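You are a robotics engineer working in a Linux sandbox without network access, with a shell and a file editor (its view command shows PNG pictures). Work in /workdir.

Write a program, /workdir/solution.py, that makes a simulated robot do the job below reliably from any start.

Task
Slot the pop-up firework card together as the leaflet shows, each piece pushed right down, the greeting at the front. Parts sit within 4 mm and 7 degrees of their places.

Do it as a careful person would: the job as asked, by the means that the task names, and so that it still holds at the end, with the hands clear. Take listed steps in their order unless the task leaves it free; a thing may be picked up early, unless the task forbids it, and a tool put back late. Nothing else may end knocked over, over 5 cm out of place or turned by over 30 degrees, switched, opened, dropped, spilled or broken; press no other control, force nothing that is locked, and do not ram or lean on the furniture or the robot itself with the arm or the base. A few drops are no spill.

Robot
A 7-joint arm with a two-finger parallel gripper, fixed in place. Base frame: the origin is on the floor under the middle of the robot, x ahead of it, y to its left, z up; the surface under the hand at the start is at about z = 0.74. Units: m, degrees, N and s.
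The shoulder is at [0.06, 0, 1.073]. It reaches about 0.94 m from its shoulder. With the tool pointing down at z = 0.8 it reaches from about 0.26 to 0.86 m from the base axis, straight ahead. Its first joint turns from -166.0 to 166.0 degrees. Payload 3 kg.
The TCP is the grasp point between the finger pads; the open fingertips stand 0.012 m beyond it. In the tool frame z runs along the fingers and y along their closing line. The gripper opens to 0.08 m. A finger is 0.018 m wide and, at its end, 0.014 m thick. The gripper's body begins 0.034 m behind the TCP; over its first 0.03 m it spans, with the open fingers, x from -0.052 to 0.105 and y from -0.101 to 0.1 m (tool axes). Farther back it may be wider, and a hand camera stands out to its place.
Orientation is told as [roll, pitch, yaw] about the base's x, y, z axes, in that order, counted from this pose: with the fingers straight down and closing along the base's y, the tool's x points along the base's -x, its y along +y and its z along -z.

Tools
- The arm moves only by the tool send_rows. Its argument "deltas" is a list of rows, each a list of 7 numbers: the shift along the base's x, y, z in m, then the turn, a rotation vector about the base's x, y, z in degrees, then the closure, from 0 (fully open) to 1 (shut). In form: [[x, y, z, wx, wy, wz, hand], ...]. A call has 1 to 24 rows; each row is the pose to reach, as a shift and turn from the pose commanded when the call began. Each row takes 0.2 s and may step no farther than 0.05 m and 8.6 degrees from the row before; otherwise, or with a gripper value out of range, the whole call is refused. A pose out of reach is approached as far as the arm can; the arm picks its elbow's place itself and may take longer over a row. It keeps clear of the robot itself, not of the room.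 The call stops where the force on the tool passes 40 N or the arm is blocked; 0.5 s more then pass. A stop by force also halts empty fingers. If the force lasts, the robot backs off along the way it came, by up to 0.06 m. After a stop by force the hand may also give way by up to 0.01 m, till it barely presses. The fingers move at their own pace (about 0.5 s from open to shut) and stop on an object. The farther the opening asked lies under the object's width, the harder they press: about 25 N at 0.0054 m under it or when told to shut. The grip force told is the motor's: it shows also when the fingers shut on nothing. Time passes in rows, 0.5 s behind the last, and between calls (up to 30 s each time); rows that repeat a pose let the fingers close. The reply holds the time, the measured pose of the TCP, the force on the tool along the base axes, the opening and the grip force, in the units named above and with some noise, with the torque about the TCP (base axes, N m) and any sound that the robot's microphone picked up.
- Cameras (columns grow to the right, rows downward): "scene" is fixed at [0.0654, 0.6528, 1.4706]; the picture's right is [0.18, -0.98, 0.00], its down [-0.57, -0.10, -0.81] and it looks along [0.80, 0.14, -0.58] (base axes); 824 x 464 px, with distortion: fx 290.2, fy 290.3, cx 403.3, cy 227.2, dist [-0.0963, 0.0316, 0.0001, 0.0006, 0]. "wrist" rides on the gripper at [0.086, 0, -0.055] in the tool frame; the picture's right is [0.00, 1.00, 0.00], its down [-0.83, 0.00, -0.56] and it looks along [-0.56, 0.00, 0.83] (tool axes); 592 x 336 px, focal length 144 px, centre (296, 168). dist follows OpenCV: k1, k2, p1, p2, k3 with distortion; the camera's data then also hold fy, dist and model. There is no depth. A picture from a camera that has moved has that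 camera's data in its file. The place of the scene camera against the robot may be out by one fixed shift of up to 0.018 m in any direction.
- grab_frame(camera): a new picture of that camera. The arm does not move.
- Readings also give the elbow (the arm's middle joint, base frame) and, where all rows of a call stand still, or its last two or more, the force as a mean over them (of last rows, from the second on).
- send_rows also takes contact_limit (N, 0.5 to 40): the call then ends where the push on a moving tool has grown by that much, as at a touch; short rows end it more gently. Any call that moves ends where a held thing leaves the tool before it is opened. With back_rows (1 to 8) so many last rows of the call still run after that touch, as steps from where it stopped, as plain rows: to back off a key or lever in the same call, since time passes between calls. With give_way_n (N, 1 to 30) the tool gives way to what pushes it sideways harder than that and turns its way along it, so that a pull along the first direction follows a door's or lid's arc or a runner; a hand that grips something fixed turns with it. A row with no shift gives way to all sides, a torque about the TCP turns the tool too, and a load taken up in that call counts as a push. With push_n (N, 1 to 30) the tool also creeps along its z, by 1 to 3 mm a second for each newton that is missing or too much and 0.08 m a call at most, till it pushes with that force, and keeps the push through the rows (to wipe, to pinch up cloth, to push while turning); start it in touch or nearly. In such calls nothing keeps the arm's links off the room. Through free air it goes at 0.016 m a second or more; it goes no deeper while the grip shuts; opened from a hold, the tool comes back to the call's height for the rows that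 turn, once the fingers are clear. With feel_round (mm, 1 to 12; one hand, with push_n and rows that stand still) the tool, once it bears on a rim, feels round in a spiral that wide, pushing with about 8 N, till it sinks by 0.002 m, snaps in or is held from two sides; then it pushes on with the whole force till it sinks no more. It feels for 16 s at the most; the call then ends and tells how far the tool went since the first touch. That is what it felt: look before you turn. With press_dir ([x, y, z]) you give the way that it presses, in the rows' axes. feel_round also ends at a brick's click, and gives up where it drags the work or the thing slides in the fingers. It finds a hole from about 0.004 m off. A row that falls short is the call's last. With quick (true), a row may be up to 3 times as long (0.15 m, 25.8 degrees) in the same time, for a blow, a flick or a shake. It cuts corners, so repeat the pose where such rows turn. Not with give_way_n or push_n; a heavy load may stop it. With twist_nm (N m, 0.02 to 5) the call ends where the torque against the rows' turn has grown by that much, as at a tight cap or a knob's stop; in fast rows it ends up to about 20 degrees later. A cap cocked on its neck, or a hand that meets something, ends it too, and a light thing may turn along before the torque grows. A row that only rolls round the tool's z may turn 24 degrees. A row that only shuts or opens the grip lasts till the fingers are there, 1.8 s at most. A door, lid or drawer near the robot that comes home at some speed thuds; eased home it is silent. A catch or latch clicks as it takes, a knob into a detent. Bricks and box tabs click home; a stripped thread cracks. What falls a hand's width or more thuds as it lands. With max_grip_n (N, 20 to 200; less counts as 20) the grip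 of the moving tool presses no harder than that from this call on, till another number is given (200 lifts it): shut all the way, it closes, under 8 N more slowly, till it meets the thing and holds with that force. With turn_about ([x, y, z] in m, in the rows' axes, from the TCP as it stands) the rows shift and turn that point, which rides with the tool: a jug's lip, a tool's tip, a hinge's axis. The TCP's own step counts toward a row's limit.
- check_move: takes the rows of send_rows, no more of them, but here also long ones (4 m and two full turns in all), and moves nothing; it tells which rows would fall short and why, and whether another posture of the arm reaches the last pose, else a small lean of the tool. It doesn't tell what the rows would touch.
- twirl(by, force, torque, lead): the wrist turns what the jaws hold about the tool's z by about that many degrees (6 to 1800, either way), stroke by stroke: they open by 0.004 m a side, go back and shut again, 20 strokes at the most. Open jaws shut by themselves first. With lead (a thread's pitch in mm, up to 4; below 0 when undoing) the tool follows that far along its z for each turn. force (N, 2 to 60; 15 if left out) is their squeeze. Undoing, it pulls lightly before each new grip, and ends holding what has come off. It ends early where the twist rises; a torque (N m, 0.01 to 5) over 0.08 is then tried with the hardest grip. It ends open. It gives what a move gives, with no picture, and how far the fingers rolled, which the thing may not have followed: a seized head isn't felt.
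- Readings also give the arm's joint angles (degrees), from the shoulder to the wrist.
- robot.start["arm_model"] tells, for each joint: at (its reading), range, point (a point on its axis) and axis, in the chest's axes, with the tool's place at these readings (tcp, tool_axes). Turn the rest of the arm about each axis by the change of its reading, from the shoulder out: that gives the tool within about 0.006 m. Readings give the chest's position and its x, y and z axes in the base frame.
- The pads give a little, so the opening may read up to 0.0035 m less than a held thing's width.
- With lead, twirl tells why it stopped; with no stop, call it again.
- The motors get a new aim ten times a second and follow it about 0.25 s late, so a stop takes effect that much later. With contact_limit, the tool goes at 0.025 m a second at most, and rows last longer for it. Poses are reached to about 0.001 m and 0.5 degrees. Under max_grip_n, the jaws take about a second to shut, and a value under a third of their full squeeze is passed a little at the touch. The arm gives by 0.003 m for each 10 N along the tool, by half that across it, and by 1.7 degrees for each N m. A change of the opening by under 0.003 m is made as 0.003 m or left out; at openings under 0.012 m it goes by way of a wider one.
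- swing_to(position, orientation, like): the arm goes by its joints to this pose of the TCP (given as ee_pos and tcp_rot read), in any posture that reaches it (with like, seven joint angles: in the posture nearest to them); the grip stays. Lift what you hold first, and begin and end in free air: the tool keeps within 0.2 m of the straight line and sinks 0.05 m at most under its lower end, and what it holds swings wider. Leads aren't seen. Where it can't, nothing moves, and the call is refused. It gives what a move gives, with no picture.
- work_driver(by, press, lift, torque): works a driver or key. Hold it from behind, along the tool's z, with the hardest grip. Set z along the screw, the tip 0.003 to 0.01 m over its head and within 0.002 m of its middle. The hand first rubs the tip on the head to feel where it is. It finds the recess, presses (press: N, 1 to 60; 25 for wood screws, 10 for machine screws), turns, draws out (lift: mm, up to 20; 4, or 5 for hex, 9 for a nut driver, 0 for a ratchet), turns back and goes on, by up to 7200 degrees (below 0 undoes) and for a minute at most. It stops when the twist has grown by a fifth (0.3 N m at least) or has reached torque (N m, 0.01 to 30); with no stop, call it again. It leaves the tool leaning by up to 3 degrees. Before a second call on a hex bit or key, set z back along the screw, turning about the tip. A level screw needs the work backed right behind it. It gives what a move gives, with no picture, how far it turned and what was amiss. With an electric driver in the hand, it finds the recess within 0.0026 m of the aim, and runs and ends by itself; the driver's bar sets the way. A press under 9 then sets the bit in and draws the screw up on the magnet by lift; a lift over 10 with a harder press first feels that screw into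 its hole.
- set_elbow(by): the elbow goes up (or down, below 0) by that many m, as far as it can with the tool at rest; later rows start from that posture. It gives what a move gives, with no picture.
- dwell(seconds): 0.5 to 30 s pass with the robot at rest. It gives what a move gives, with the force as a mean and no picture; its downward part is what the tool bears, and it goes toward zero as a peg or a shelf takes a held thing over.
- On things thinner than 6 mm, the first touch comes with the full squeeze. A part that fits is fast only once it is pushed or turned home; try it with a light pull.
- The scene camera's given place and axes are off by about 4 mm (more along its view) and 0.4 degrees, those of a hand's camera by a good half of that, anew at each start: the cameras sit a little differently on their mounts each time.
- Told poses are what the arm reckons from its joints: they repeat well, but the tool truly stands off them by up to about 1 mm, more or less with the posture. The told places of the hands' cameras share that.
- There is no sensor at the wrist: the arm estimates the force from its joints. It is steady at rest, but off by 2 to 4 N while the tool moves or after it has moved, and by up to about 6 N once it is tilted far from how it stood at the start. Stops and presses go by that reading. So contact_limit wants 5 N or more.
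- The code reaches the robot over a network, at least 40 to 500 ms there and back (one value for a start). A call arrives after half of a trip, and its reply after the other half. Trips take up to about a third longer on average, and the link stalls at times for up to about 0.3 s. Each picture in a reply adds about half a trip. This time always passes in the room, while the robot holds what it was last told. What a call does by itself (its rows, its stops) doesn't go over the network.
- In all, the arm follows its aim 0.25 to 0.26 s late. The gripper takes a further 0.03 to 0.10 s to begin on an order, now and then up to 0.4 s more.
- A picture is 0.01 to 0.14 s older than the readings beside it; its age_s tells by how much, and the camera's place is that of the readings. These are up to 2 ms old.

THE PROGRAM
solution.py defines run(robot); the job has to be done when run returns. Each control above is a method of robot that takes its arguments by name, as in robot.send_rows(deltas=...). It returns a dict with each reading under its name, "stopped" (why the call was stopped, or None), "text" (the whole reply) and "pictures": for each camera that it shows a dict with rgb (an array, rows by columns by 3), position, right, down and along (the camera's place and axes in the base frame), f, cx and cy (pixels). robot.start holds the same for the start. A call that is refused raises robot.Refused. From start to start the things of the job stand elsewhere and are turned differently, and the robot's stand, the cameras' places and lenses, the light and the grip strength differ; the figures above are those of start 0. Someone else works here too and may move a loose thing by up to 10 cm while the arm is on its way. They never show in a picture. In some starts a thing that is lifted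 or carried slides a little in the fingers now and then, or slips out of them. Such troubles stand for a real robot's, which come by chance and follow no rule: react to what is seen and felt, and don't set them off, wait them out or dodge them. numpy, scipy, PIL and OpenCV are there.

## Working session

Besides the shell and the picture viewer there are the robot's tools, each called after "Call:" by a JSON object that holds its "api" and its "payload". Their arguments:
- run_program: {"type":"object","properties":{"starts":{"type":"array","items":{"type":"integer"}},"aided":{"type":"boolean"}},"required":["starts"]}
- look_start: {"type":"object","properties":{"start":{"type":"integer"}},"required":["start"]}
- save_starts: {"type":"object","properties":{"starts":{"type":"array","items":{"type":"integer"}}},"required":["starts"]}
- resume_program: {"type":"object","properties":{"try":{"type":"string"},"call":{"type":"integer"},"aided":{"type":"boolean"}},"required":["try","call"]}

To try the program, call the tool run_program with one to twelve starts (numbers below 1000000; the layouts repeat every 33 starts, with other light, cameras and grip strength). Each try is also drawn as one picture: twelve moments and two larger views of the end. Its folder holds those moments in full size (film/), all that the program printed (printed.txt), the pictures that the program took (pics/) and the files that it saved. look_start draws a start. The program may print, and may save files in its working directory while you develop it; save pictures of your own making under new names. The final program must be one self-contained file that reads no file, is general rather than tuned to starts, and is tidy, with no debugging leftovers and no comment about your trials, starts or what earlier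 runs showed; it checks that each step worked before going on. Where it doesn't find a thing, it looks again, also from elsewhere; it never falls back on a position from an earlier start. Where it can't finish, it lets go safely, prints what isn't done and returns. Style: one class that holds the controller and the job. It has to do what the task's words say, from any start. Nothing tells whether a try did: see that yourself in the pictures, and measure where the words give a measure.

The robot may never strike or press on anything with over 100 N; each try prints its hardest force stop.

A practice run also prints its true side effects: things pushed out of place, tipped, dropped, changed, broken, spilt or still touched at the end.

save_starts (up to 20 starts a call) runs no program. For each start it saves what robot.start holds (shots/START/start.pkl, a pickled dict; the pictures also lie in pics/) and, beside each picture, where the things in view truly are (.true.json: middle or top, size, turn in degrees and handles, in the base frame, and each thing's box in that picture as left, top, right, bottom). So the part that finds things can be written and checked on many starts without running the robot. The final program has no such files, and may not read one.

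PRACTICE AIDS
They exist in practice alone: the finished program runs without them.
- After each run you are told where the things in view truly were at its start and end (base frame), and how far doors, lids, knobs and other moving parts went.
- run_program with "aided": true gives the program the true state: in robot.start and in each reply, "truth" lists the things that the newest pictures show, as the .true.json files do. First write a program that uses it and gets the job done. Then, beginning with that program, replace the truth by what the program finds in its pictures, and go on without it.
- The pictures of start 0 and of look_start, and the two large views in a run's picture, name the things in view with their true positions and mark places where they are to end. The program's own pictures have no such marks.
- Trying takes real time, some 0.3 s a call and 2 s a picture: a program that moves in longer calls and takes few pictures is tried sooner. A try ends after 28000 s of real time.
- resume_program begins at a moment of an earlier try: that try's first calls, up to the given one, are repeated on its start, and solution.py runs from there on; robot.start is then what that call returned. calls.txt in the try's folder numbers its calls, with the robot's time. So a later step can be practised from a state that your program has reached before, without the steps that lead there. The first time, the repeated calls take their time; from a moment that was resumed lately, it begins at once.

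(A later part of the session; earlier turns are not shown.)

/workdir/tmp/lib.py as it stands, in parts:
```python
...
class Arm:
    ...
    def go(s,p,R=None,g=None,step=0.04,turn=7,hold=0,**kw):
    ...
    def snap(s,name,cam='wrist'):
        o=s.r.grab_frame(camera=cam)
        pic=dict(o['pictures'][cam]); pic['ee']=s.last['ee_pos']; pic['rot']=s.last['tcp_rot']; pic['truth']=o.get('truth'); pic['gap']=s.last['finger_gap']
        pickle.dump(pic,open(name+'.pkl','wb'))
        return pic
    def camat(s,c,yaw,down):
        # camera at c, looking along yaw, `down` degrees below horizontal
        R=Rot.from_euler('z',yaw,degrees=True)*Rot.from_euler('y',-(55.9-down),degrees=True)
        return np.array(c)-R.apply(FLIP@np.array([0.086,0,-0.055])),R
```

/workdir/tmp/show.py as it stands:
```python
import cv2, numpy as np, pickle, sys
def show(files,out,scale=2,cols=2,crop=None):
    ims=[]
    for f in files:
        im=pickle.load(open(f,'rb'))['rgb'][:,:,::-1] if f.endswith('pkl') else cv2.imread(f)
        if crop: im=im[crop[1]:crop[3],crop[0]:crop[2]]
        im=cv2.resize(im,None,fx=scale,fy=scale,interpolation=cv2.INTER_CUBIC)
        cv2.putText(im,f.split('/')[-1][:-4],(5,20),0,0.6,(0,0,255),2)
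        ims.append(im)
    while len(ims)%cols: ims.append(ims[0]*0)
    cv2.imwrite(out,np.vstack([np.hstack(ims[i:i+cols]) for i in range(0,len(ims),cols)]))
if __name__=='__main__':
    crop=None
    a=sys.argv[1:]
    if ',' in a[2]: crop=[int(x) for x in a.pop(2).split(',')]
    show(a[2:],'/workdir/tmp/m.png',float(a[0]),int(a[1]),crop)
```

View /workdir/tmp/m.png

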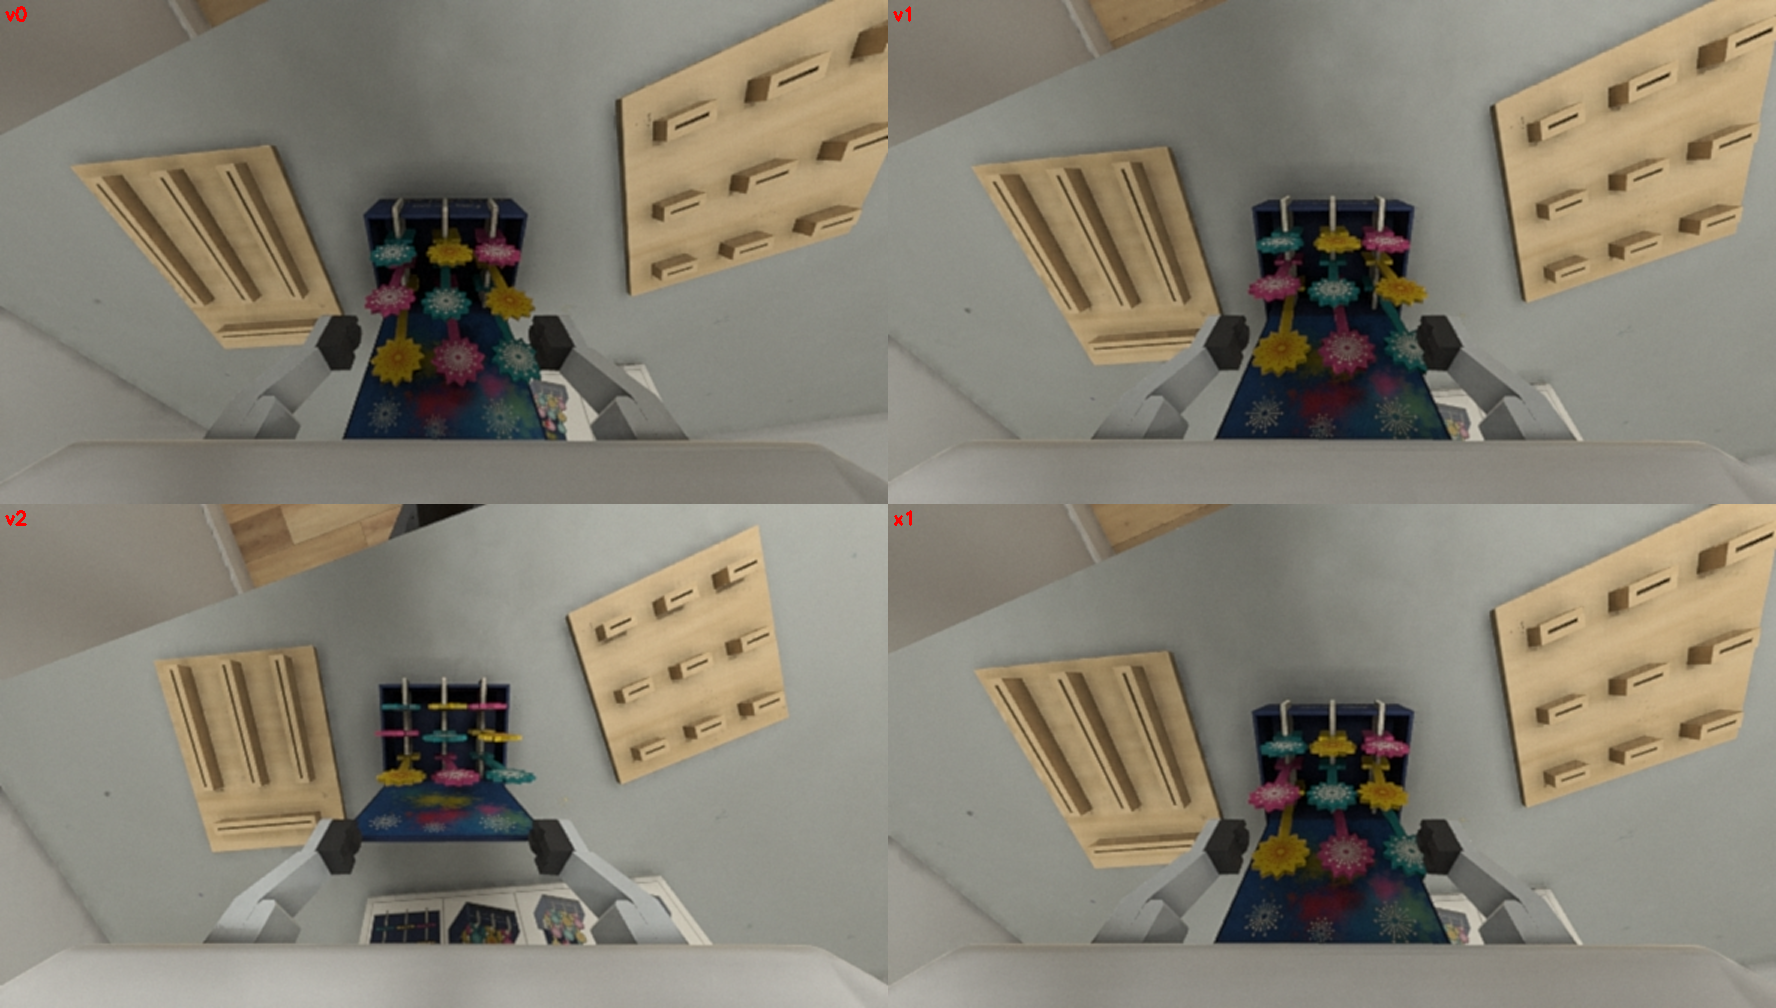

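View /workdir/start0/pics/000_scene.png

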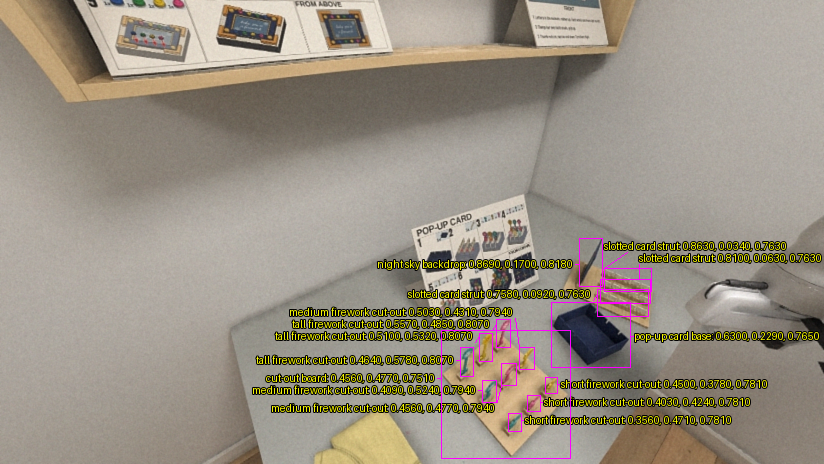

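```bash
cd /workdir; python3 - <<'E'
import pickle,numpy as np,glob
def dirv(a): return np.array([np.cos(np.radians(a)),np.sin(np.radians(a)),0])
for q in range(10):
  for s in 'def':
    p=pickle.load(open(f'runs/007_start6/q{q}{s}.pkl','rb'))
    B=[t for t in p['truth'] if 'base' in t['name']]
    if not B: print(q,s,'nobase'); continue
    b=B[0]; c=np.array(b['centre']); o={}; st=[]
    for t in p['truth']:
        d=np.array(t['centre'])-c; x,y=d@dirv(-62)*1e3,d@dirv(28)*1e3
        if abs(x)>60 or abs(y)>60: continue
        if 'firework' in t['name']:
            cc=round(x/40); r=round((y+13)/26); o[r,cc]=(x-40*cc,y+13-26*r,t['tilt'])
        if 'strut' in t['name']: st.append((round(x,1),t['tilt']))
    print(q,s,b['centre'],b['yaw'],sorted(st),' '.join('%+.0f,%+.0f/%d '%o[k] for k in sorted(o)))
E
head -50 runs/007_start6/printed.txt
```

```text
0 d [0.57, 0.3, 0.765] -62.0 [(np.float64(-39.4), 0), (np.float64(0.5), 0), (np.float64(39.8), 0)] -0,+2/0 
0 e [0.571, 0.3, 0.765] -62.0 [(np.float64(-40.7), 0), (np.float64(0.0), 0), (np.float64(39.4), 0)] -1,+1/0 
0 f [0.571, 0.3, 0.765] -62.0 [(np.float64(-40.7), 0), (np.float64(0.0), 0), (np.float64(39.4), 0)] -1,+1/0 
1 d [0.571, 0.3, 0.765] -62.0 [(np.float64(-40.7), 0), (np.float64(0.0), 0), (np.float64(39.4), 0)] -1,+1/0  -1,-0/0 
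1 e [0.571, 0.3, 0.765] -62.0 [(np.float64(-40.7), 0), (np.float64(0.0), 0), (np.float64(39.4), 0)] -1,+1/0  -1,-0/0 
1 f [0.571, 0.3, 0.765] -62.0 [(np.float64(-40.7), 0), (np.float64(0.0), 0), (np.float64(39.4), 0)] -1,+1/0  -1,-0/0 
2 d [0.571, 0.3, 0.765] -62.0 [(np.float64(-40.7), 0), (np.float64(0.0), 0), (np.float64(39.4), 0)] -1,+1/0  -1,-0/0  -0,-1/0 
2 e [0.571, 0.3, 0.765] -62.0 [(np.float64(-40.7), 0), (np.float64(0.0), 0), (np.float64(39.4), 0)] -1,+1/0  -1,-0/0  +0,-0/0 
2 f [0.571, 0.3, 0.765] -62.0 [(np.float64(-40.7), 0), (np.float64(0.0), 0), (np.float64(39.4), 0)] -1,+1/0  -1,-0/0  +0,-0/1 
3 d [0.571, 0.3, 0.765] -62.0 [(np.float64(-40.7), 0), (np.float64(0.0), 0), (np.float64(39.4), 0)] -1,+1/0  -1,-0/0  +0,-0/1  +1,-1/0 
3 e [0.57, 0.3, 0.765] -62.0 [(np.float64(-39.4), 0), (np.float64(0.5), 0), (np.float64(39.8), 0)] +1,-0/0  -0,+1/0  +1,+0/0  +1,-0/0 
3 f [0.57, 0.3, 0.765] -62.0 [(np.float64(-39.4), 0), (np.float64(0.5), 0), (np.float64(39.8), 0)] +1,-0/0  -0,+1/0  +1,+0/0  +1,-1/2 
4 d [0.57, 0.3, 0.765] -62.0 [(np.float64(-39.4), 0), (np.float64(0.5), 0), (np.float64(39.8), 0)] +1,-0/0  -0,+1/0  +1,+0/0  +1,-1/2  +0,+0/0 
4 e [0.57, 0.3, 0.765] -62.0 [(np.float64(-39.4), 0), (np.float64(-0.9), 0), (np.float64(39.8), 0)] +0,+0/0  -0,+1/0  +1,+0/0  +1,-1/2  -1,+1/0 
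4 f [0.57, 0.3, 0.765] -62.0 [(np.float64(-39.4), 0), (np.float64(-0.9), 0), (np.float64(39.8), 0)] +0,+0/0  -0,+1/0  +1,+0/0  +1,-0/1  -1,+1/0 
5 d [0.57, 0.3, 0.765] -62.0 [(np.float64(-39.4), 0), (np.float64(-0.9), 0), (np.float64(39.8), 0)] +0,+0/0  -0,+1/0  +1,+0/0  +0,+0/0  -1,+1/0  +0,-1/0 
5 e [0.57, 0.3, 0.765] -62.0 [(np.float64(-39.4), 0), (np.float64(-0.4), 0), (np.float64(40.7), 0)] +1,-0/0  -0,+1/0  +1,+0/0  +1,-0/0  -1,+1/0  +1,+0/0 
5 f [0.57, 0.3, 0.765] -62.0 [(np.float64(-39.4), 0), (np.float64(-0.4), 0), (np.float64(40.7), 0)] +1,-0/0  -0,+1/0  +1,+0/0  +1,-0/0  -1,+1/0  +1,+0/0 
6 d [0.57, 0.3, 0.765] -62.0 [(np.float64(-39.4), 0), (np.float64(-0.4), 0), (np.float64(40.7), 0)] +1,-0/0  -0,+1/0  +1,+0/0  +1,-0/0  -1,+1/0  +1,+0/0  +1,+0/0 
6 e [0.57, 0.3, 0.765] -62.0 [(np.float64(-39.8), 0), (np.float64(-0.4), 0), (np.float64(40.7), 0)] +1,-0/0  -0,+1/0  +1,+0/0  +0,+0/0  -1,+1/0  +1,+0/0  +0,-1/0 
6 f [0.57, 0.3, 0.765] -62.0 [(np.float64(-39.8), 0), (np.float64(-0.4), 0), (np.float64(40.7), 0)] +1,-0/0  -0,+1/0  +1,+0/0  +0,+0/0  -1,+1/0  +1,+0/0  +0,-1/0 
7 d [0.57, 0.3, 0.765] -62.0 [(np.float64(-39.8), 0), (np.float64(-0.4), 0), (np.float64(40.7), 0)] +1,-0/0  -0,+1/0  +1,+0/0  +0,+0/0  -1,+1/0  +1,+0/0  +0,-1/0  -1,+1/0 
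7 e [0.57, 0.3, 0.765] -62.0 [(np.float64(-39.8), 0), (np.float64(-0.4), 0), (np.float64(40.7), 0)] +1,-0/0  -0,+1/0  +1,+0/0  +0,+0/0  -2,+1/3  +1,+0/0  +0,-1/0  -1,+1/0 
7 f [0.57, 0.3, 0.765] -62.0 [(np.float64(-39.8), 4), (np.float64(-0.4), 0), (np.float64(40.7), 0)] -1,+1/4  -0,+1/0  +1,+0/0  -6,-0/9  -4,+1/5  +1,+0/0  -8,-0/9  -5,+1/6 
8 d [0.57, 0.3, 0.765] -62.0 [(np.float64(-39.8), 4), (np.float64(-0.4), 0), (np.float64(40.7), 0)] -1,+1/4  -0,+1/0  +1,+0/0  -6,-0/9  -4,+1/5  +1,+0/0  -8,-0/9  -5,+1/6  -1,+1/0 
8 e [0.57, 0.3, 0.765] -62.0 [(np.float64(-39.8), 4), (np.float64(-0.4), 0), (np.float64(40.3), 0)] -1,+1/4  -0,+1/0  -0,+1/0  -6,-0/9  -4,+1/6  -0,+1/0  -8,-0/9  -5,+1/6  -1,+1/0 
8 f [0.57, 0.3, 0.765] -62.0 [(np.float64(-39.8), 4), (np.float64(-0.4), 0), (np.float64(40.3), 0)] -1,+1/4  -0,+1/0  +1,+0/0  -6,-0/9  -4,+1/6  +1,+0/0  -8,-0/9  -5,+1/6  -0,-2/5 
9 d [0.57, 0.3, 0.765] -62.0 [(np.float64(-39.8), 4), (np.float64(-0.4), 0), (np.float64(40.3), 0)] -1,+1/4  -0,+1/0  +1,+0/0  -6,-0/9  -4,+1/6  +1,+0/0  -8,-0/9  -5,+1/6  -0,-2/5 
9 e [0.57, 0.3, 0.765] -62.0 [(np.float64(-39.4), 0), (np.float64(0.0), 0), (np.float64(40.7), 0)] +1,+1/0  +1,+0/0  +1,+0/1  +5,+0/6  +5,+0/7  +5,+0/7  +6,+0/6  +7,+0/7  +1,-4/5 
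9 f [0.57, 0.3, 0.765] -62.0 [(np.float64(-39.4), 0), (np.float64(0.0), 0), (np.float64(40.7), 0)] +3,+1/5  +1,+0/0  +1,+0/0  +1,+1/0  -2,+1/4  -3,-0/5  +5,-0/5  +5,+0/5  +5,+1/5 
    q0h ('short ', array([-0.0004,  0.0003, -0.0601]), -38.0, 0, [0.749, 0.812])
    q0a ('short ', array([-0.0003,  0.0003, -0.025 ]), -38.0, 0, [0.749, 0.812])
grip [0.3163, 0.4447, 0.8059] [0.0, 0.0, 142.2] F [0.0, -0.2, 0.0] 0.003 None
    q0b ('short ', array([-0.0003,  0.0003, -0.0249]), -38.0, 0, [0.749, 0.813])
    q0c ('short ', array([-0.0007,  0.0011, -0.0251]), -38.0, 0, [0.899, 0.963])
hover [0.5178, 0.3173, 0.861] [0.0, 0.1, 118.1] F [-0.1, 0.3, 0.1] 0.003 None
    q0d ('short ', array([ 0.0002,  0.0007, -0.025 ]), -62.0, 0, [0.804, 0.868])
STOP clock: 161.2
ee_pos: [0.5177, 0.3171, 0.8227]
tcp_rot: [0.0, 0.1, 118.1]
wrist_force: [0.5, -0.1, 3.0]
moment: [0.13, -0.22, 0.07]
finger_gap: 0.003
finger_force: 25.7
joint angles: [13.0, 27.0, 20.6, 125.0, -18.4, 30.8, -70.6]
elbow: [0.26, 0.0759, 1.3199]
joints allow a turn about the tool's z of: [240.0, -160.0]
chest position: [-0.0001, 0.0, 1.0729]
chest axes: [[1.0, 0.0, 0.0], [0.0, 1.0, 0.0], [0.0, 0.0, 1.0]]
stopped in row 12: the force on the tool changed by as much as was asked; the commanded pose now lies on the row's line, as far along as the tool got
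down [0.5177, 0.3171, 0.8227] [0.0, 0.1, 118.1] F [0.5, -0.1, 3.0] 0.003 stopped in row 12: the force on the tool changed by as much as was asked; the commanded pose now lies on the row's line, as far along as the tool got
   expected 0.8195
    q0e ('short ', array([ 0.0003,  0.0009, -0.0247]), -62.0, 0, [0.766, 0.83])
    q0f ('short ', array([ 0.0006,  0.0012, -0.0751]), -62.0, 0, [0.766, 0.829])
    q1h ('short ', array([ 0.0005,  0.0003, -0.0601]), -38.0, 0, [0.749, 0.812])
    q1a ('short ', array([ 0.0001,  0.0004, -0.0251]), -38.0, 0, [0.749, 0.812])
grip [0.3682, 0.405, 0.807] [-0.1, 0.1, 141.9] F [0.1, 1.2, 3.3] 0.0025 None
    q1b ('short ', array([-0.0002,  0.    , -0.026 ]), -38.0, 1, [0.749, 0.813])
    q1c ('short ', array([ 0.0002,  0.0003, -0.026 ]), -38.0, 0, [0.898, 0.962])
hover [0.536, 0.2823, 0.8613] [0.0, 0.1, 118.0] F [-0.3, 0.5, 0.1] 0.0025 None
    q1d ('short ', array([ 0.    , -0.0003, -0.0263]), -62.0, 0, [0.803, 0.867])
STOP clock: 180.6
ee_pos: [0.5365, 0.2815, 0.824]
tcp_rot: [0.0, 0.1, 118.0]
wrist_force: [-0.3, 0.7, 1.7]
moment: [-0.07, -0.07, 0.22]
finger_gap: 0.0025
finger_force: 25.4
joint angles: [8.5, 26.4, 20.9, 125.8, -18.3, 30.6, -74.7]
elbow: [0.2631, 0.0601, 1.3219]
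joints allow a turn about the tool's z of: [240.0, -160.0]
chest position: [-0.0001, 0.0, 1.0729]
chest axes: [[1.0, 0.0, 0.0], [0.0, 1.0, 0.0], [0.0, 0.0, 1.0]]
stopped in row 12: the force on the tool changed by as much as was asked; the commanded pose now lies on the row's line, as far along as the tool got
down [0.5365, 0.2815, 0.824] [0.0, 0.1, 118.0] F [-0.3, 0.7, 1.7] 0.0025 stopped in row 12: the force on the tool changed by as much as was asked; the commanded pose now lies on the row's line, as far along as the tool got
   expected 0.8195
    q1e ('short ', array([-0.0005,  0.0005, -0.026 ]), -62.0, 0, [0.766, 0.829])
    q1f ('short ', array([ 0.0001,  0.0005, -0.0763]), -62.0, 0, [0.766, 0.83])
    q2h ('short ', array([ 0.0009,  0.0011, -0.06  ]), -38.0, 0, [0.749, 0.812])
    q2a ('short ', array([ 0.0007,  0.0016, -0.0251]), -38.0, 0, [0.749, 0.812])
```

```bash
cd /workdir; cat tmp/lib.py > solution.py; cat >> solution.py <<'E'
def dirv(a): return np.array([np.cos(np.radians(a)),np.sin(np.radians(a)),0])
def Z(a): return Rot.from_euler('z',a,degrees=True)
def run(robot):
    a=Arm(robot)
    up=np.array([0,0,1.]); G=lambda w:1-w/0.08
    B=np.array([0.5703,0.3,0]); by=-62
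    def state(n):
        p=a.snap(n); o={}
        for t in p['truth']:
            if 'firework' in t['name']:
                d=np.array(t['centre'])-B; x,y=d@dirv(-62)*1e3,d@dirv(28)*1e3
                c=round(x/40); r=round((y+13)/26); o[r,c]=(x-40*c,y+13-26*r,t['tilt'])
        print(n,' '.join('%+.0f,%+.0f/%d  '%o[k] for k in sorted(o)),[t['tilt'] for t in p['truth'] if 'backd' in t['name']]); return o
    a.go(a.p+up*0.08,g=G(0.022))
    p,R=a.camat(B+dirv(28)*-0.09+up*0.99,28,70); a.go(p,R,hold=1); o=state('v')
    for r,c,gap in [(1,1,0.022),(1,0,0.025),(1,-1,0.019),(0,-1,0.022),(0,0,0.012)]:
        x,y,t=o[r,c]; h=0.0895+0.026*r; k=(h-0.012)/(h/2-0.006)
        P=B+dirv(by)*0.04*c+dirv(by+90)*(-0.013+0.026*r-0.002)+up*(0.766+h)
        off=(dirv(by)*x)*1e-3*k
        R=Z(28)*Rot.from_euler('y',-12 if r<1 else 0,degrees=True)
        tip=R.apply([0,0,0.012])
        a.go(P+off+tip+up*0.04,R,g=G(gap)); a.go(P+off+tip+up*0.003,hold=1); f0=a.last['wrist_force'][2]
        state(f'w{r}{c}0')
        for dz in np.arange(-1,-9,-1)*1e-3:
            a.go(P+off+tip+up*dz,hold=1); lag=a.last['ee_pos'][2]-tip[2]-P[2]-dz; print('  ',dz,round(lag,4),a.last['wrist_force'],a.last['finger_gap'])
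            if lag>0.0008: break
        state(f'w{r}{c}1')
        a.go(a.p+up*0.002,step=0.001)
        a.go(a.p-off,step=0.0005,hold=4); state(f'w{r}{c}a')
        a.go(a.p+up*0.008,step=0.0005); a.go(a.p+up*0.04); o=state(f'w{r}{c}b')
E
```

```text
(no output)
```

Call:
{"api": "resume_program", "payload": {"try": "runs/007_start6", "call": 321, "aided": true}}

```text
start 6: the program ran to its end; ended at 447 s after 81 calls; force stops 0; side effects: none; picture: runs/009_start6/film.png
truly, at the start (base frame, m): pop-up card base middle [0.57, 0.3, 0.765], turned 146.0 degrees; slotted card strut middle [0.68, 0.161, 0.763], turned 33.0 degrees; slotted card strut middle [0.713, 0.111, 0.763], turned 33.0 degrees; slotted card strut middle [0.746, 0.061, 0.763], turned 33.0 degrees; short firework cut-out middle [0.316, 0.445, 0.781], turned -38.0 degrees; short firework cut-out middle [0.368, 0.405, 0.781], turned -38.0 degrees; short firework cut-out middle [0.264, 0.486, 0.781], turned -38.0 degrees; medium firework cut-out middle [0.414, 0.464, 0.794], turned -38.0 degrees; medium firework cut-out middle [0.31, 0.545, 0.794], turned -38.0 degrees; medium firework cut-out middle [0.362, 0.504, 0.794], turned -38.0 degrees; tall firework cut-out middle [0.358, 0.606, 0.807], turned -38.0 degrees; tall firework cut-out middle [0.462, 0.524, 0.807], turned -38.0 degrees; tall firework cut-out middle [0.41, 0.565, 0.807], turned -38.0 degrees; night sky backdrop middle [0.815, 0.178, 0.818], turned -57.0 degrees; cut-out board middle [0.362, 0.504, 0.751], turned -38.0 degrees; pop-up card leaflet middle [0.792, 0.538, 0.873], turned -57.0 degrees
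truly, at the end (base frame, m): pop-up card base middle [0.57, 0.3, 0.765], turned -62.0 degrees; slotted card strut middle [0.552, 0.335, 0.776], turned 28.0 degrees; slotted card strut middle [0.57, 0.3, 0.776], turned 28.0 degrees; slotted card strut middle [0.589, 0.265, 0.776], turned 28.0 degrees; short firework cut-out middle [0.516, 0.319, 0.798], turned -62.0 degrees; short firework cut-out middle [0.535, 0.284, 0.798], turned -62.0 degrees; short firework cut-out middle [0.555, 0.246, 0.798], turned -62.0 degrees; medium firework cut-out middle [0.54, 0.329, 0.811], turned -62.0 degrees; medium firework cut-out middle [0.557, 0.297, 0.811], turned -62.0 degrees; medium firework cut-out middle [0.574, 0.26, 0.811], turned -62.0 degrees; tall firework cut-out middle [0.561, 0.345, 0.824], turned -62.0 degrees; tall firework cut-out middle [0.58, 0.31, 0.824], turned -62.0 degrees; tall firework cut-out middle [0.599, 0.275, 0.824], turned -62.0 degrees; night sky backdrop middle [0.605, 0.318, 0.835], turned -62.0 degrees; strut board middle [0.7, 0.101, 0.751], turned -57.0 degrees; cut-out board middle [0.363, 0.507, 0.751], turned -38.0 degrees
   -4,+0/5   -3,+1/4   [0]
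w100 -0,-0/0   -2,+0/5   +0,+0/0   -3,-0/5   -0,+0/0   -3,-3/7   -4,-0/5   -4,+0/5   -3,+1/4   [0]
   -0.001 -0.0 [0.6, -1.0, 0.8] 0.0251
   -0.002 -0.0 [-0.1, -0.9, 0.5] 0.0251
   -0.003 0.0001 [0.4, 0.2, 0.6] 0.0251
   -0.004 0.0002 [0.4, 0.0, 1.8] 0.0251
   -0.005 -0.0 [0.4, -0.5, 1.9] 0.0251
   -0.006 0.0001 [0.6, -0.7, 2.0] 0.0251
   -0.007 0.0006 [0.7, -0.8, 3.0] 0.0251
   -0.008 0.0012 [0.8, -0.9, 4.3] 0.0253
w101 -0,-0/0   -3,-1/8   +0,+0/0   -3,-0/6   -4,+0/8   -4,-2/7   -5,-1/6   -5,+1/6   -4,+1/5   [0]
w10a -0,-0/0   -2,+0/5   -0,+1/1   -3,-0/5   -4,-0/5   -4,-2/8   -4,-0/5   +0,+0/1   -1,+0/1   [0]
w10b -0,-0/0   -2,+0/5   +0,+0/0   -3,-0/5   -4,-0/5   -3,-3/7   -4,-0/5   -4,+0/5   -4,+1/5   [0]
w1-10 -0,-0/0   -2,+0/5   +0,+0/0   -3,-0/5   -4,-0/5   -3,-3/7   -4,-0/5   -4,+0/5   -4,+1/5   [0]
   -0.001 0.0001 [0.3, -0.8, 0.2] 0.019
   -0.002 -0.0 [-0.1, -0.6, 0.4] 0.019
   -0.003 -0.0002 [-0.5, -0.4, 1.0] 0.019
   -0.004 0.0003 [-0.7, -0.1, 1.7] 0.019
   -0.005 0.0015 [-0.7, 0.0, 3.1] 0.0192
w1-11 -0,-0/2   -2,+0/5   +0,+0/0   -4,-0/7   -4,-0/5   -3,-3/7   -5,-1/5   -4,+0/5   -4,+1/5   [0]
w1-1a -2,-0/7   -2,+0/5   +0,+0/0   -4,-0/7   -4,-0/5   -3,-3/7   -2,-0/2   -4,+0/5   -4,+1/5   [0]
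w1-1b -2,-0/5   -2,+0/5   +0,+0/0   -3,-0/5   -4,-0/5   -3,-3/7   -4,-0/5   -4,+0/5   -4,+1/5   [0]
w0-10 -2,-0/5   -2,+0/5   +0,+0/0   -3,-0/5   -4,-0/5   -3,-3/7   -4,-0/5   -4,+0/5   -4,+1/5   [0]
   -0.001 0.0003 [0.5, -0.2, 0.6] 0.022
   -0.002 0.0002 [0.5, -0.1, 0.7] 0.022
   -0.003 0.0002 [0.9, -0.3, 0.8] 0.022
   -0.004 0.0003 [0.9, -0.7, 0.9] 0.022
   -0.005 0.0004 [0.4, -0.5, 1.6] 0.022
   -0.006 0.0011 [0.5, -0.5, 3.2] 0.022
w0-11 -3,+0/7   -2,+0/5   +0,+0/0   -4,-0/6   -4,-0/5   -3,-3/7   -6,-0/7   -4,+0/5   -4,+1/5   [0]
w0-1a -2,-0/5   -2,+0/6   +0,+0/0   +0,-0/1   -2,+0/4   -3,-3/7   -4,-0/5   -5,+1/6   -4,+1/5   [0]
w0-1b -2,-0/5   -2,+0/5   +0,+0/0   +0,-0/0   -4,-0/5   -3,-3/7   -4,-0/5   -4,+0/5   -4,+1/5   [0]
w000 -2,-0/5   -2,+0/5   +0,+0/0   +0,-0/0   -4,-0/5   -3,-3/7   -4,-0/5   -4,+0/5   -4,+1/5   [0]
   -0.001 0.0007 [0.1, 0.7, 0.0] 0.012
   -0.002 0.0008 [0.3, 1.1, 0.8] 0.012
   -0.003 0.0014 [0.4, 1.4, 2.9] 0.012
w001 -2,-0/5   -3,-1/8   +0,+0/0   +0,-0/0   -4,-0/5   -3,-3/7   -4,-0/5   -7,+0/8   -4,+1/5   [0]
w00a -2,-0/5   -2,+0/5   +0,+0/0   +0,-0/0   -2,+0/4   -3,-3/7   -4,-0/5   -5,+1/5   -4,+1/5   [0]
w00b -2,-0/5   -2,+0/5   +0,+0/0   +0,-0/0   -4,-0/5   -3,-3/7   -4,-0/5   -4,+0/5   -4,+1/5   [0]
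```

```bash
cd /workdir; head -20 runs/009_start6/printed.txt; python3 tmp/show.py 3 3 190,130,400,300 runs/009_start6/w110.pkl runs/009_start6/w111.pkl runs/009_start6/w11a.pkl runs/009_start6/w11b.pkl runs/009_start6/w101.pkl runs/009_start6/w10a.pkl
```

```text
v -0,-0/0   -2,+0/5   +0,+0/0   -3,-0/5   -0,+0/0   -0,-2/4   -4,-0/5   -4,+0/5   -4,+1/5   [0]
w110 -0,-0/0   -2,+0/5   +0,+0/0   -3,-0/5   -0,+0/0   -0,-2/4   -4,-0/5   -4,+0/5   -4,+1/5   [0]
   -0.001 0.0007 [-0.4, 0.4, 1.5] 0.022
   -0.002 0.0004 [-0.2, 0.2, 1.5] 0.022
   -0.003 0.0005 [-0.3, 0.1, 1.8] 0.022
   -0.004 0.0002 [-0.4, 0.6, 0.9] 0.022
   -0.005 0.0005 [0.4, 0.7, 1.0] 0.022
   -0.006 0.0011 [0.5, 0.7, 2.8] 0.0222
w111 -0,-0/0   -2,+0/5   -0,+1/1   -3,-0/5   -0,+0/0   -4,-2/8   -4,-0/5   -4,+0/5   -4,+1/6   [0]
w11a -0,-0/0   -2,+0/5   +0,+0/0   -3,-0/5   -0,+0/0   -3,-3/7   -4,-0/5   -4,+0/5   +0,+0/0   [0]
w11b -0,-0/0   -2,+0/5   +0,+0/0   -3,-0/5   -0,+0/0   -3,-3/7   -4,-0/5   -4,+0/5   -3,+1/4   [0]
w100 -0,-0/0   -2,+0/5   +0,+0/0   -3,-0/5   -0,+0/0   -3,-3/7   -4,-0/5   -4,+0/5   -3,+1/4   [0]
   -0.001 -0.0 [0.6, -1.0, 0.8] 0.0251
   -0.002 -0.0 [-0.1, -0.9, 0.5] 0.0251
   -0.003 0.0001 [0.4, 0.2, 0.6] 0.0251
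   -0.004 0.0002 [0.4, 0.0, 1.8] 0.0251
   -0.005 -0.0 [0.4, -0.5, 1.9] 0.0251
   -0.006 0.0001 [0.6, -0.7, 2.0] 0.0251
   -0.007 0.0006 [0.7, -0.8, 3.0] 0.0251
   -0.008 0.0012 [0.8, -0.9, 4.3] 0.0253
```

View /workdir/tmp/m.png

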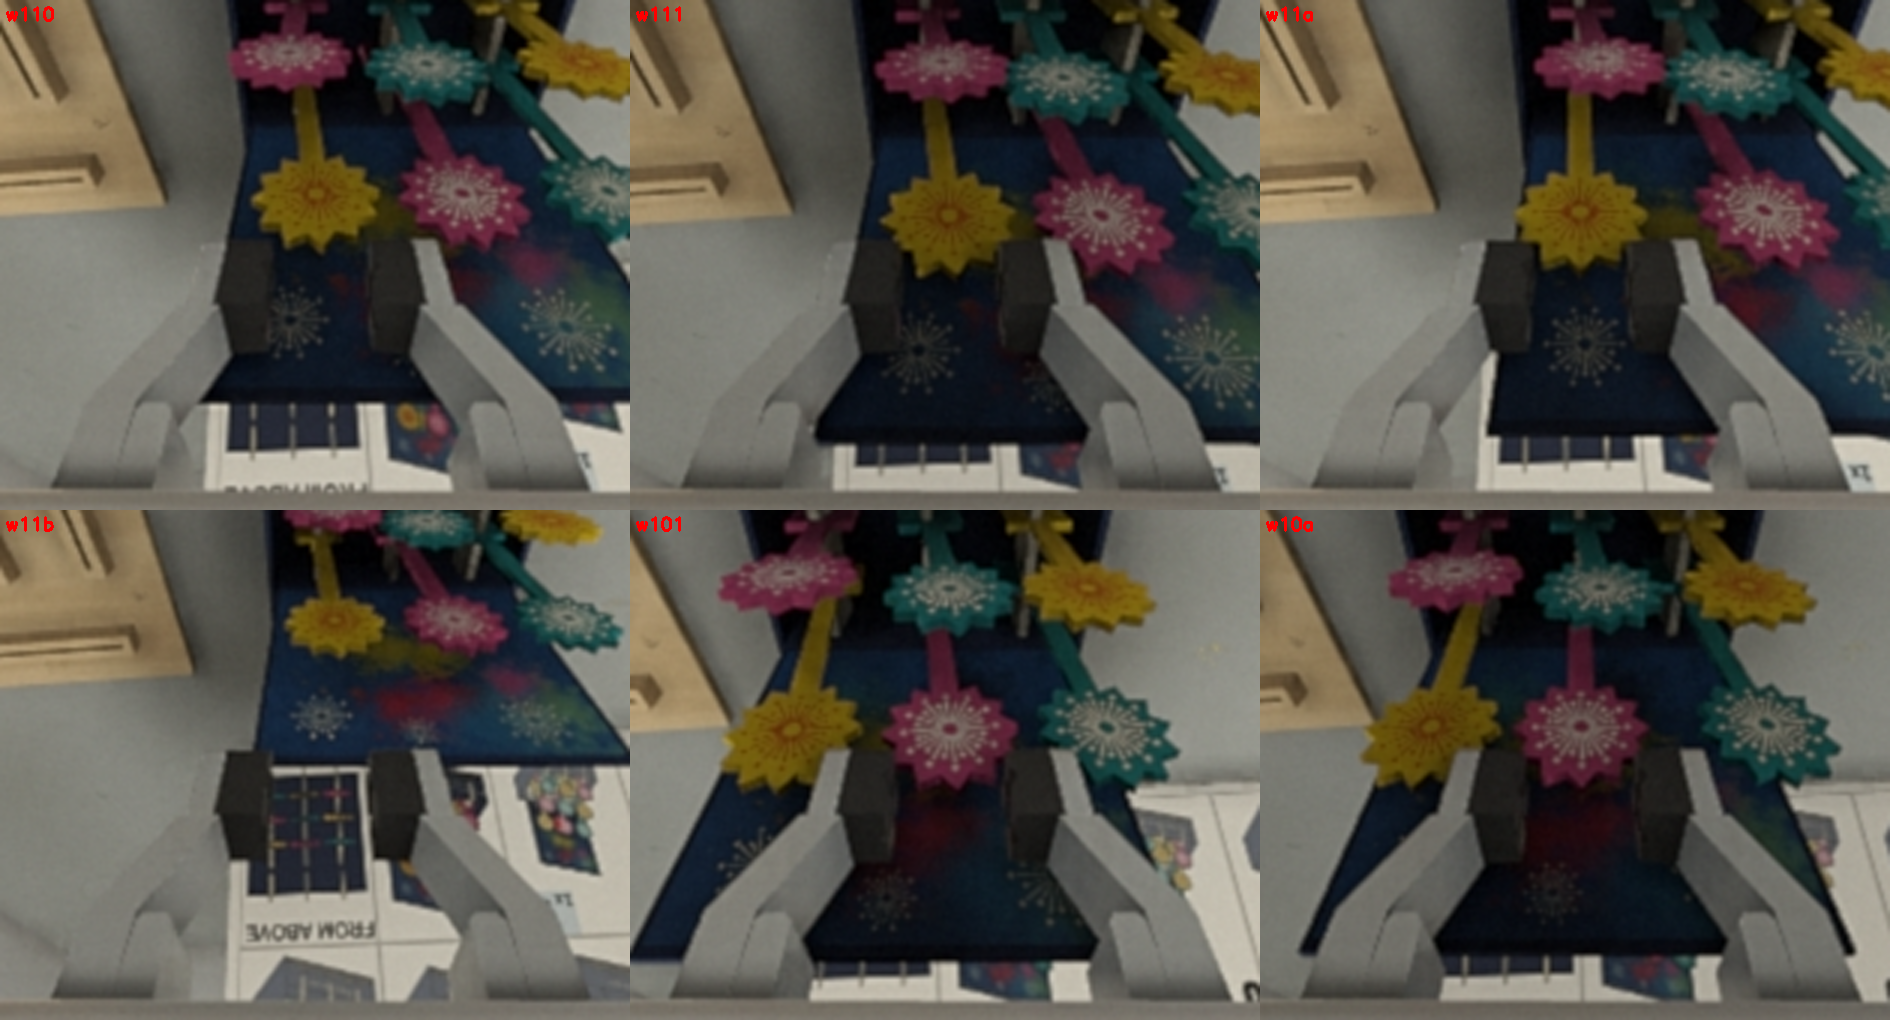

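```bash
cd /workdir; python3 - <<'E'
s=open('solution.py').read()
i=s.index("    for r,c,gap in")
s=s[:i]+'''    for r,c,over in [(1,1,1.5),(1,1,2.5),(1,1,2),(1,1,1),(1,0,1.5),(1,0,2.5),(1,0,2),(1,0,1),(1,-1,1.5),(1,-1,2.5),(1,-1,2),(1,-1,1)]:
        x,y,t=o[r,c]; h=0.0895+0.026*r; k=(h-0.012)/(h/2-0.006)*0.9
        if abs(x)<1.5: continue
        P=B+dirv(by)*0.04*c+dirv(by+90)*(-0.013+0.026*r-0.002)+up*(0.766+h)
        off=(dirv(by)*x)*1e-3*k
        R=Z(28)*Rot.from_euler('y',-12 if r<1 else 0,degrees=True)
        tip=R.apply([0,0,0.012])
        a.go(P+off+tip+up*0.02,R,g=G(0.019)); a.go(P+off+tip+up*0.003,hold=1)
        a.go(P+off+tip-up*0.0028,step=0.001,hold=1)
        a.go(a.p-off-dirv(by)*np.sign(x)*over*1e-3,step=0.0005,hold=6); print(r,c,over,((a.last['ee_pos']-P)@dirv(by)).round(4)); state(f'w{r}{c}a{over}')
        a.go(a.p+up*0.005,step=0.0002); a.go(a.p+up*0.02); o=state(f'w{r}{c}b{over}')
'''
open('solution.py','w').write(s)
E
```

```text
(no output)
```

Call:
{"api": "resume_program", "payload": {"try": "runs/007_start6", "call": 321, "aided": true}}

```text
start 6: the program ran to its end; ended at 527 s after 100 calls; force stops 0; side effects: none; picture: runs/010_start6/film.png
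truly, at the start (base frame, m): pop-up card base middle [0.57, 0.3, 0.765], turned 146.0 degrees; slotted card strut middle [0.68, 0.161, 0.763], turned 33.0 degrees; slotted card strut middle [0.713, 0.111, 0.763], turned 33.0 degrees; slotted card strut middle [0.746, 0.061, 0.763], turned 33.0 degrees; short firework cut-out middle [0.316, 0.445, 0.781], turned -38.0 degrees; short firework cut-out middle [0.368, 0.405, 0.781], turned -38.0 degrees; short firework cut-out middle [0.264, 0.486, 0.781], turned -38.0 degrees; medium firework cut-out middle [0.414, 0.464, 0.794], turned -38.0 degrees; medium firework cut-out middle [0.31, 0.545, 0.794], turned -38.0 degrees; medium firework cut-out middle [0.362, 0.504, 0.794], turned -38.0 degrees; tall firework cut-out middle [0.358, 0.606, 0.807], turned -38.0 degrees; tall firework cut-out middle [0.462, 0.524, 0.807], turned -38.0 degrees; tall firework cut-out middle [0.41, 0.565, 0.807], turned -38.0 degrees; night sky backdrop middle [0.815, 0.178, 0.818], turned -57.0 degrees; cut-out board middle [0.362, 0.504, 0.751], turned -38.0 degrees; pop-up card leaflet middle [0.792, 0.538, 0.873], turned -57.0 degrees
truly, at the end (base frame, m): pop-up card base middle [0.57, 0.3, 0.765], turned -62.0 degrees; slotted card strut middle [0.552, 0.335, 0.776], turned 28.0 degrees; slotted card strut middle [0.57, 0.3, 0.776], turned 28.0 degrees; slotted card strut middle [0.589, 0.265, 0.776], turned 28.0 degrees; short firework cut-out middle [0.517, 0.317, 0.798], turned -62.0 degrees; short firework cut-out middle [0.535, 0.284, 0.798], turned -62.0 degrees; short firework cut-out middle [0.555, 0.247, 0.798], turned -62.0 degrees; medium firework cut-out middle [0.538, 0.332, 0.811], turned -62.0 degrees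; medium firework cut-out middle [0.557, 0.297, 0.811], turned -62.0 degrees; medium firework cut-out middle [0.574, 0.261, 0.811], turned -62.0 degrees; tall firework cut-out middle [0.561, 0.345, 0.824], turned -62.0 degrees; tall firework cut-out middle [0.578, 0.305, 0.824], turned -62.0 degrees; tall firework cut-out middle [0.597, 0.269, 0.824], turned -62.0 degrees; night sky backdrop middle [0.605, 0.319, 0.835], turned -62.0 degrees; pop-up card leaflet middle [0.792, 0.538, 0.873], turned -57.0 degrees; cut-out board middle [0.363, 0.507, 0.751], turned -38.0 degrees
v -0,-0/0   -2,+0/5   +0,+0/0   -3,-0/5   -0,+0/0   -0,-2/4   -4,-0/5   -4,+0/5   -4,+1/5   [0]
1 1 1.5 0.0014
w11a1.5 -0,-0/0   -2,+0/5   -0,+1/1   -3,-0/5   -0,+0/0   -4,-2/8   -4,-0/5   -4,+0/5   -1,+0/1   [0]
w11b1.5 -0,-0/0   -2,+0/5   +0,+0/0   -3,-0/5   -0,+0/0   -3,-3/7   -4,-0/5   -4,+0/5   +4,+0/5   [0]
1 1 2.5 -0.0025
w11a2.5 -0,-0/1   -2,+0/5   +0,+0/1   -3,-0/6   -0,+0/0   -3,-3/6   -5,-0/6   -4,+0/5   +1,+0/1   [0]
w11b2.5 -0,-0/0   -2,+0/5   -0,+1/0   -3,-0/5   -0,+0/0   -4,-2/7   -4,-0/5   -4,+0/5   +4,+0/5   [0]
1 1 2 -0.002
w11a2 -0,-0/1   -2,+0/5   +0,+0/1   -3,-0/6   -0,+0/0   -3,-3/6   -5,-0/6   -4,+0/5   +1,+0/1   [0]
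w11b2 -0,-0/0   -2,+0/5   -0,+1/0   -3,-0/5   -0,+0/0   -4,-2/7   -4,-0/5   -4,+0/5   +4,-1/6   [0]
1 1 1 -0.0007
w11a1 -0,-0/0   -2,+0/5   -0,+1/1   -3,-0/6   -0,+0/0   -4,-2/7   -5,-0/6   -4,+0/5   +1,-1/2   [0]
w11b1 -0,-0/0   -2,+0/5   -0,+1/0   -3,-0/5   -0,+0/0   -4,-2/7   -4,-0/5   -4,+0/5   -0,-4/5   [0]
1 0 1.5 0.0018
w10a1.5 -0,-0/0   -2,+0/6   -0,+1/0   -3,-0/5   -4,-0/6   -4,-2/7   -4,-0/5   -2,+1/1   -0,-4/5   [0]
w10b1.5 -0,-0/0   -2,+0/5   -0,+1/0   -3,-0/5   -4,-0/5   -4,-2/7   -4,-0/5   -5,-3/7   -0,-4/5   [0]
1 0 2.5 0.0022
w10a2.5 -0,-0/0   -2,+0/6   -0,+1/0   -3,-0/5   -4,-0/6   -4,-2/7   -4,-0/5   -1,-4/5   -0,-4/5   [0]
w10b2.5 -0,-0/0   -2,+0/5   -0,+1/0   -3,-0/5   -4,-0/5   -4,-2/7   -4,-0/5   -1,-4/5   -0,-4/5   [0]
1 -1 1.5 0.0007
w1-1a1.5 -0,-0/1   -2,+0/5   -0,+1/0   -4,-0/6   -4,-0/5   -4,-2/7   -2,-0/2   -1,-4/5   -0,-4/5   [0]
w1-1b1.5 -0,-0/0   -2,+0/5   -0,+1/0   -3,-0/5   -4,-0/5   -4,-2/7   -4,-0/5   -1,-4/5   -0,-4/5   [0]
1 -1 2.5 0.0017
w1-1a2.5 -0,-0/1   -2,+0/5   -0,+1/0   -3,-0/6   -4,-0/5   -4,-2/7   -2,-0/1   -1,-4/5   -0,-4/5   [0]
w1-1b2.5 -0,-0/0   -2,+0/5   -0,+1/0   -3,-0/5   -4,-0/5   -4,-2/7   -4,-0/5   -1,-4/5   -0,-4/5   [0]
1 -1 2 0.0013
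w1-1a2 -0,-0/2   -2,+0/5   -0,+1/0   -4,-0/7   -4,-0/5   -4,-2/7   -2,-0/2   -1,-4/5   -0,-4/5   [0]
w1-1b2 -0,-0/0   -2,+0/5   -0,+1/0   -3,-0/5   -4,-0/5   -4,-2/7   -4,-0/5   -1,-4/5   -0,-4/5   [0]
1 -1 1 0.0004
w1-1a1 -0,-0/2   -2,+0/5   -0,+1/0   -4,-0/7   -4,-0/5   -4,-2/7   -2,-0/2   -1,-4/5   -0,-4/5   [0]
w1-1b1 -0,-0/0   -2,+0/5   -0,+1/0   -3,-0/5   -4,-0/5   -4,-2/7   -4,-0/5   -1,-4/5   -0,-4/5   [0]
```

```bash
cd /workdir; cat runs/010_start6/printed.txt | cut -c1-200
```

```text
v -0,-0/0   -2,+0/5   +0,+0/0   -3,-0/5   -0,+0/0   -0,-2/4   -4,-0/5   -4,+0/5   -4,+1/5   [0]
1 1 1.5 0.0014
w11a1.5 -0,-0/0   -2,+0/5   -0,+1/1   -3,-0/5   -0,+0/0   -4,-2/8   -4,-0/5   -4,+0/5   -1,+0/1   [0]
w11b1.5 -0,-0/0   -2,+0/5   +0,+0/0   -3,-0/5   -0,+0/0   -3,-3/7   -4,-0/5   -4,+0/5   +4,+0/5   [0]
1 1 2.5 -0.0025
w11a2.5 -0,-0/1   -2,+0/5   +0,+0/1   -3,-0/6   -0,+0/0   -3,-3/6   -5,-0/6   -4,+0/5   +1,+0/1   [0]
w11b2.5 -0,-0/0   -2,+0/5   -0,+1/0   -3,-0/5   -0,+0/0   -4,-2/7   -4,-0/5   -4,+0/5   +4,+0/5   [0]
1 1 2 -0.002
w11a2 -0,-0/1   -2,+0/5   +0,+0/1   -3,-0/6   -0,+0/0   -3,-3/6   -5,-0/6   -4,+0/5   +1,+0/1   [0]
w11b2 -0,-0/0   -2,+0/5   -0,+1/0   -3,-0/5   -0,+0/0   -4,-2/7   -4,-0/5   -4,+0/5   +4,-1/6   [0]
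1 1 1 -0.0007
w11a1 -0,-0/0   -2,+0/5   -0,+1/1   -3,-0/6   -0,+0/0   -4,-2/7   -5,-0/6   -4,+0/5   +1,-1/2   [0]
w11b1 -0,-0/0   -2,+0/5   -0,+1/0   -3,-0/5   -0,+0/0   -4,-2/7   -4,-0/5   -4,+0/5   -0,-4/5   [0]
1 0 1.5 0.0018
w10a1.5 -0,-0/0   -2,+0/6   -0,+1/0   -3,-0/5   -4,-0/6   -4,-2/7   -4,-0/5   -2,+1/1   -0,-4/5   [0]
w10b1.5 -0,-0/0   -2,+0/5   -0,+1/0   -3,-0/5   -4,-0/5   -4,-2/7   -4,-0/5   -5,-3/7   -0,-4/5   [0]
1 0 2.5 0.0022
w10a2.5 -0,-0/0   -2,+0/6   -0,+1/0   -3,-0/5   -4,-0/6   -4,-2/7   -4,-0/5   -1,-4/5   -0,-4/5   [0]
w10b2.5 -0,-0/0   -2,+0/5   -0,+1/0   -3,-0/5   -4,-0/5   -4,-2/7   -4,-0/5   -1,-4/5   -0,-4/5   [0]
1 -1 1.5 0.0007
w1-1a1.5 -0,-0/1   -2,+0/5   -0,+1/0   -4,-0/6   -4,-0/5   -4,-2/7   -2,-0/2   -1,-4/5   -0,-4/5   [0]
w1-1b1.5 -0,-0/0   -2,+0/5   -0,+1/0   -3,-0/5   -4,-0/5   -4,-2/7   -4,-0/5   -1,-4/5   -0,-4/5   [0]
1 -1 2.5 0.0017
w1-1a2.5 -0,-0/1   -2,+0/5   -0,+1/0   -3,-0/6   -4,-0/5   -4,-2/7   -2,-0/1   -1,-4/5   -0,-4/5   [0]
w1-1b2.5 -0,-0/0   -2,+0/5   -0,+1/0   -3,-0/5   -4,-0/5   -4,-2/7   -4,-0/5   -1,-4/5   -0,-4/5   [0]
1 -1 2 0.0013
w1-1a2 -0,-0/2   -2,+0/5   -0,+1/0   -4,-0/7   -4,-0/5   -4,-2/7   -2,-0/2   -1,-4/5   -0,-4/5   [0]
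w1-1b2 -0,-0/0   -2,+0/5   -0,+1/0   -3,-0/5   -4,-0/5   -4,-2/7   -4,-0/5   -1,-4/5   -0,-4/5   [0]
1 -1 1 0.0004
w1-1a1 -0,-0/2   -2,+0/5   -0,+1/0   -4,-0/7   -4,-0/5   -4,-2/7   -2,-0/2   -1,-4/5   -0,-4/5   [0]
w1-1b1 -0,-0/0   -2,+0/5   -0,+1/0   -3,-0/5   -4,-0/5   -4,-2/7   -4,-0/5   -1,-4/5   -0,-4/5   [0]
```

```bash
cd /workdir; python3 tmp/show.py 5 6 266,90,326,270 runs/007_start6/q0b.pkl runs/007_start6/q0d.pkl runs/007_start6/q4c.pkl runs/007_start6/q4d.pkl runs/007_start6/q6c.pkl runs/007_start6/q6d.pkl; cp tmp/m.png tmp/m1.png; python3 tmp/show.py 1.5 2 runs/007_start6/q4h.pkl runs/007_start6/q7d.pkl runs/007_start6/q9h.pkl runs/007_start6/q9d.pkl; ls runs/006_start6 runs/005_start6
```

```text
runs/005_start6:
b0.pkl
b1.pkl
b2.pkl
b3.pkl
b4.pkl
b5.pkl
b6.pkl
b7.pkl
b7a.pkl
b7b.pkl
b8.pkl
b9.pkl
b9a.pkl
c0.pkl
c1.pkl
c2.pkl
c3.pkl
calls.txt
film
film.png
pics
printed.txt
s0.pkl
s1.pkl
s2.pkl
s3.pkl
s4.pkl
s5.pkl
s6.pkl
s7.pkl
solution.py

runs/006_start6:
calls.txt
film
film.png
g0.pkl
g1.pkl
p0a.pkl
p0b.pkl
p0c.pkl
p0d.pkl
p0e.pkl
p0f.pkl
p1a.pkl
p1b.pkl
p1c.pkl
p1d.pkl
p1e.pkl
p1f.pkl
p2a.pkl
p2b.pkl
p2c.pkl
p2d.pkl
p2e.pkl
p2f.pkl
pics
printed.txt
r0.pkl
r1.pkl
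solution.py
```

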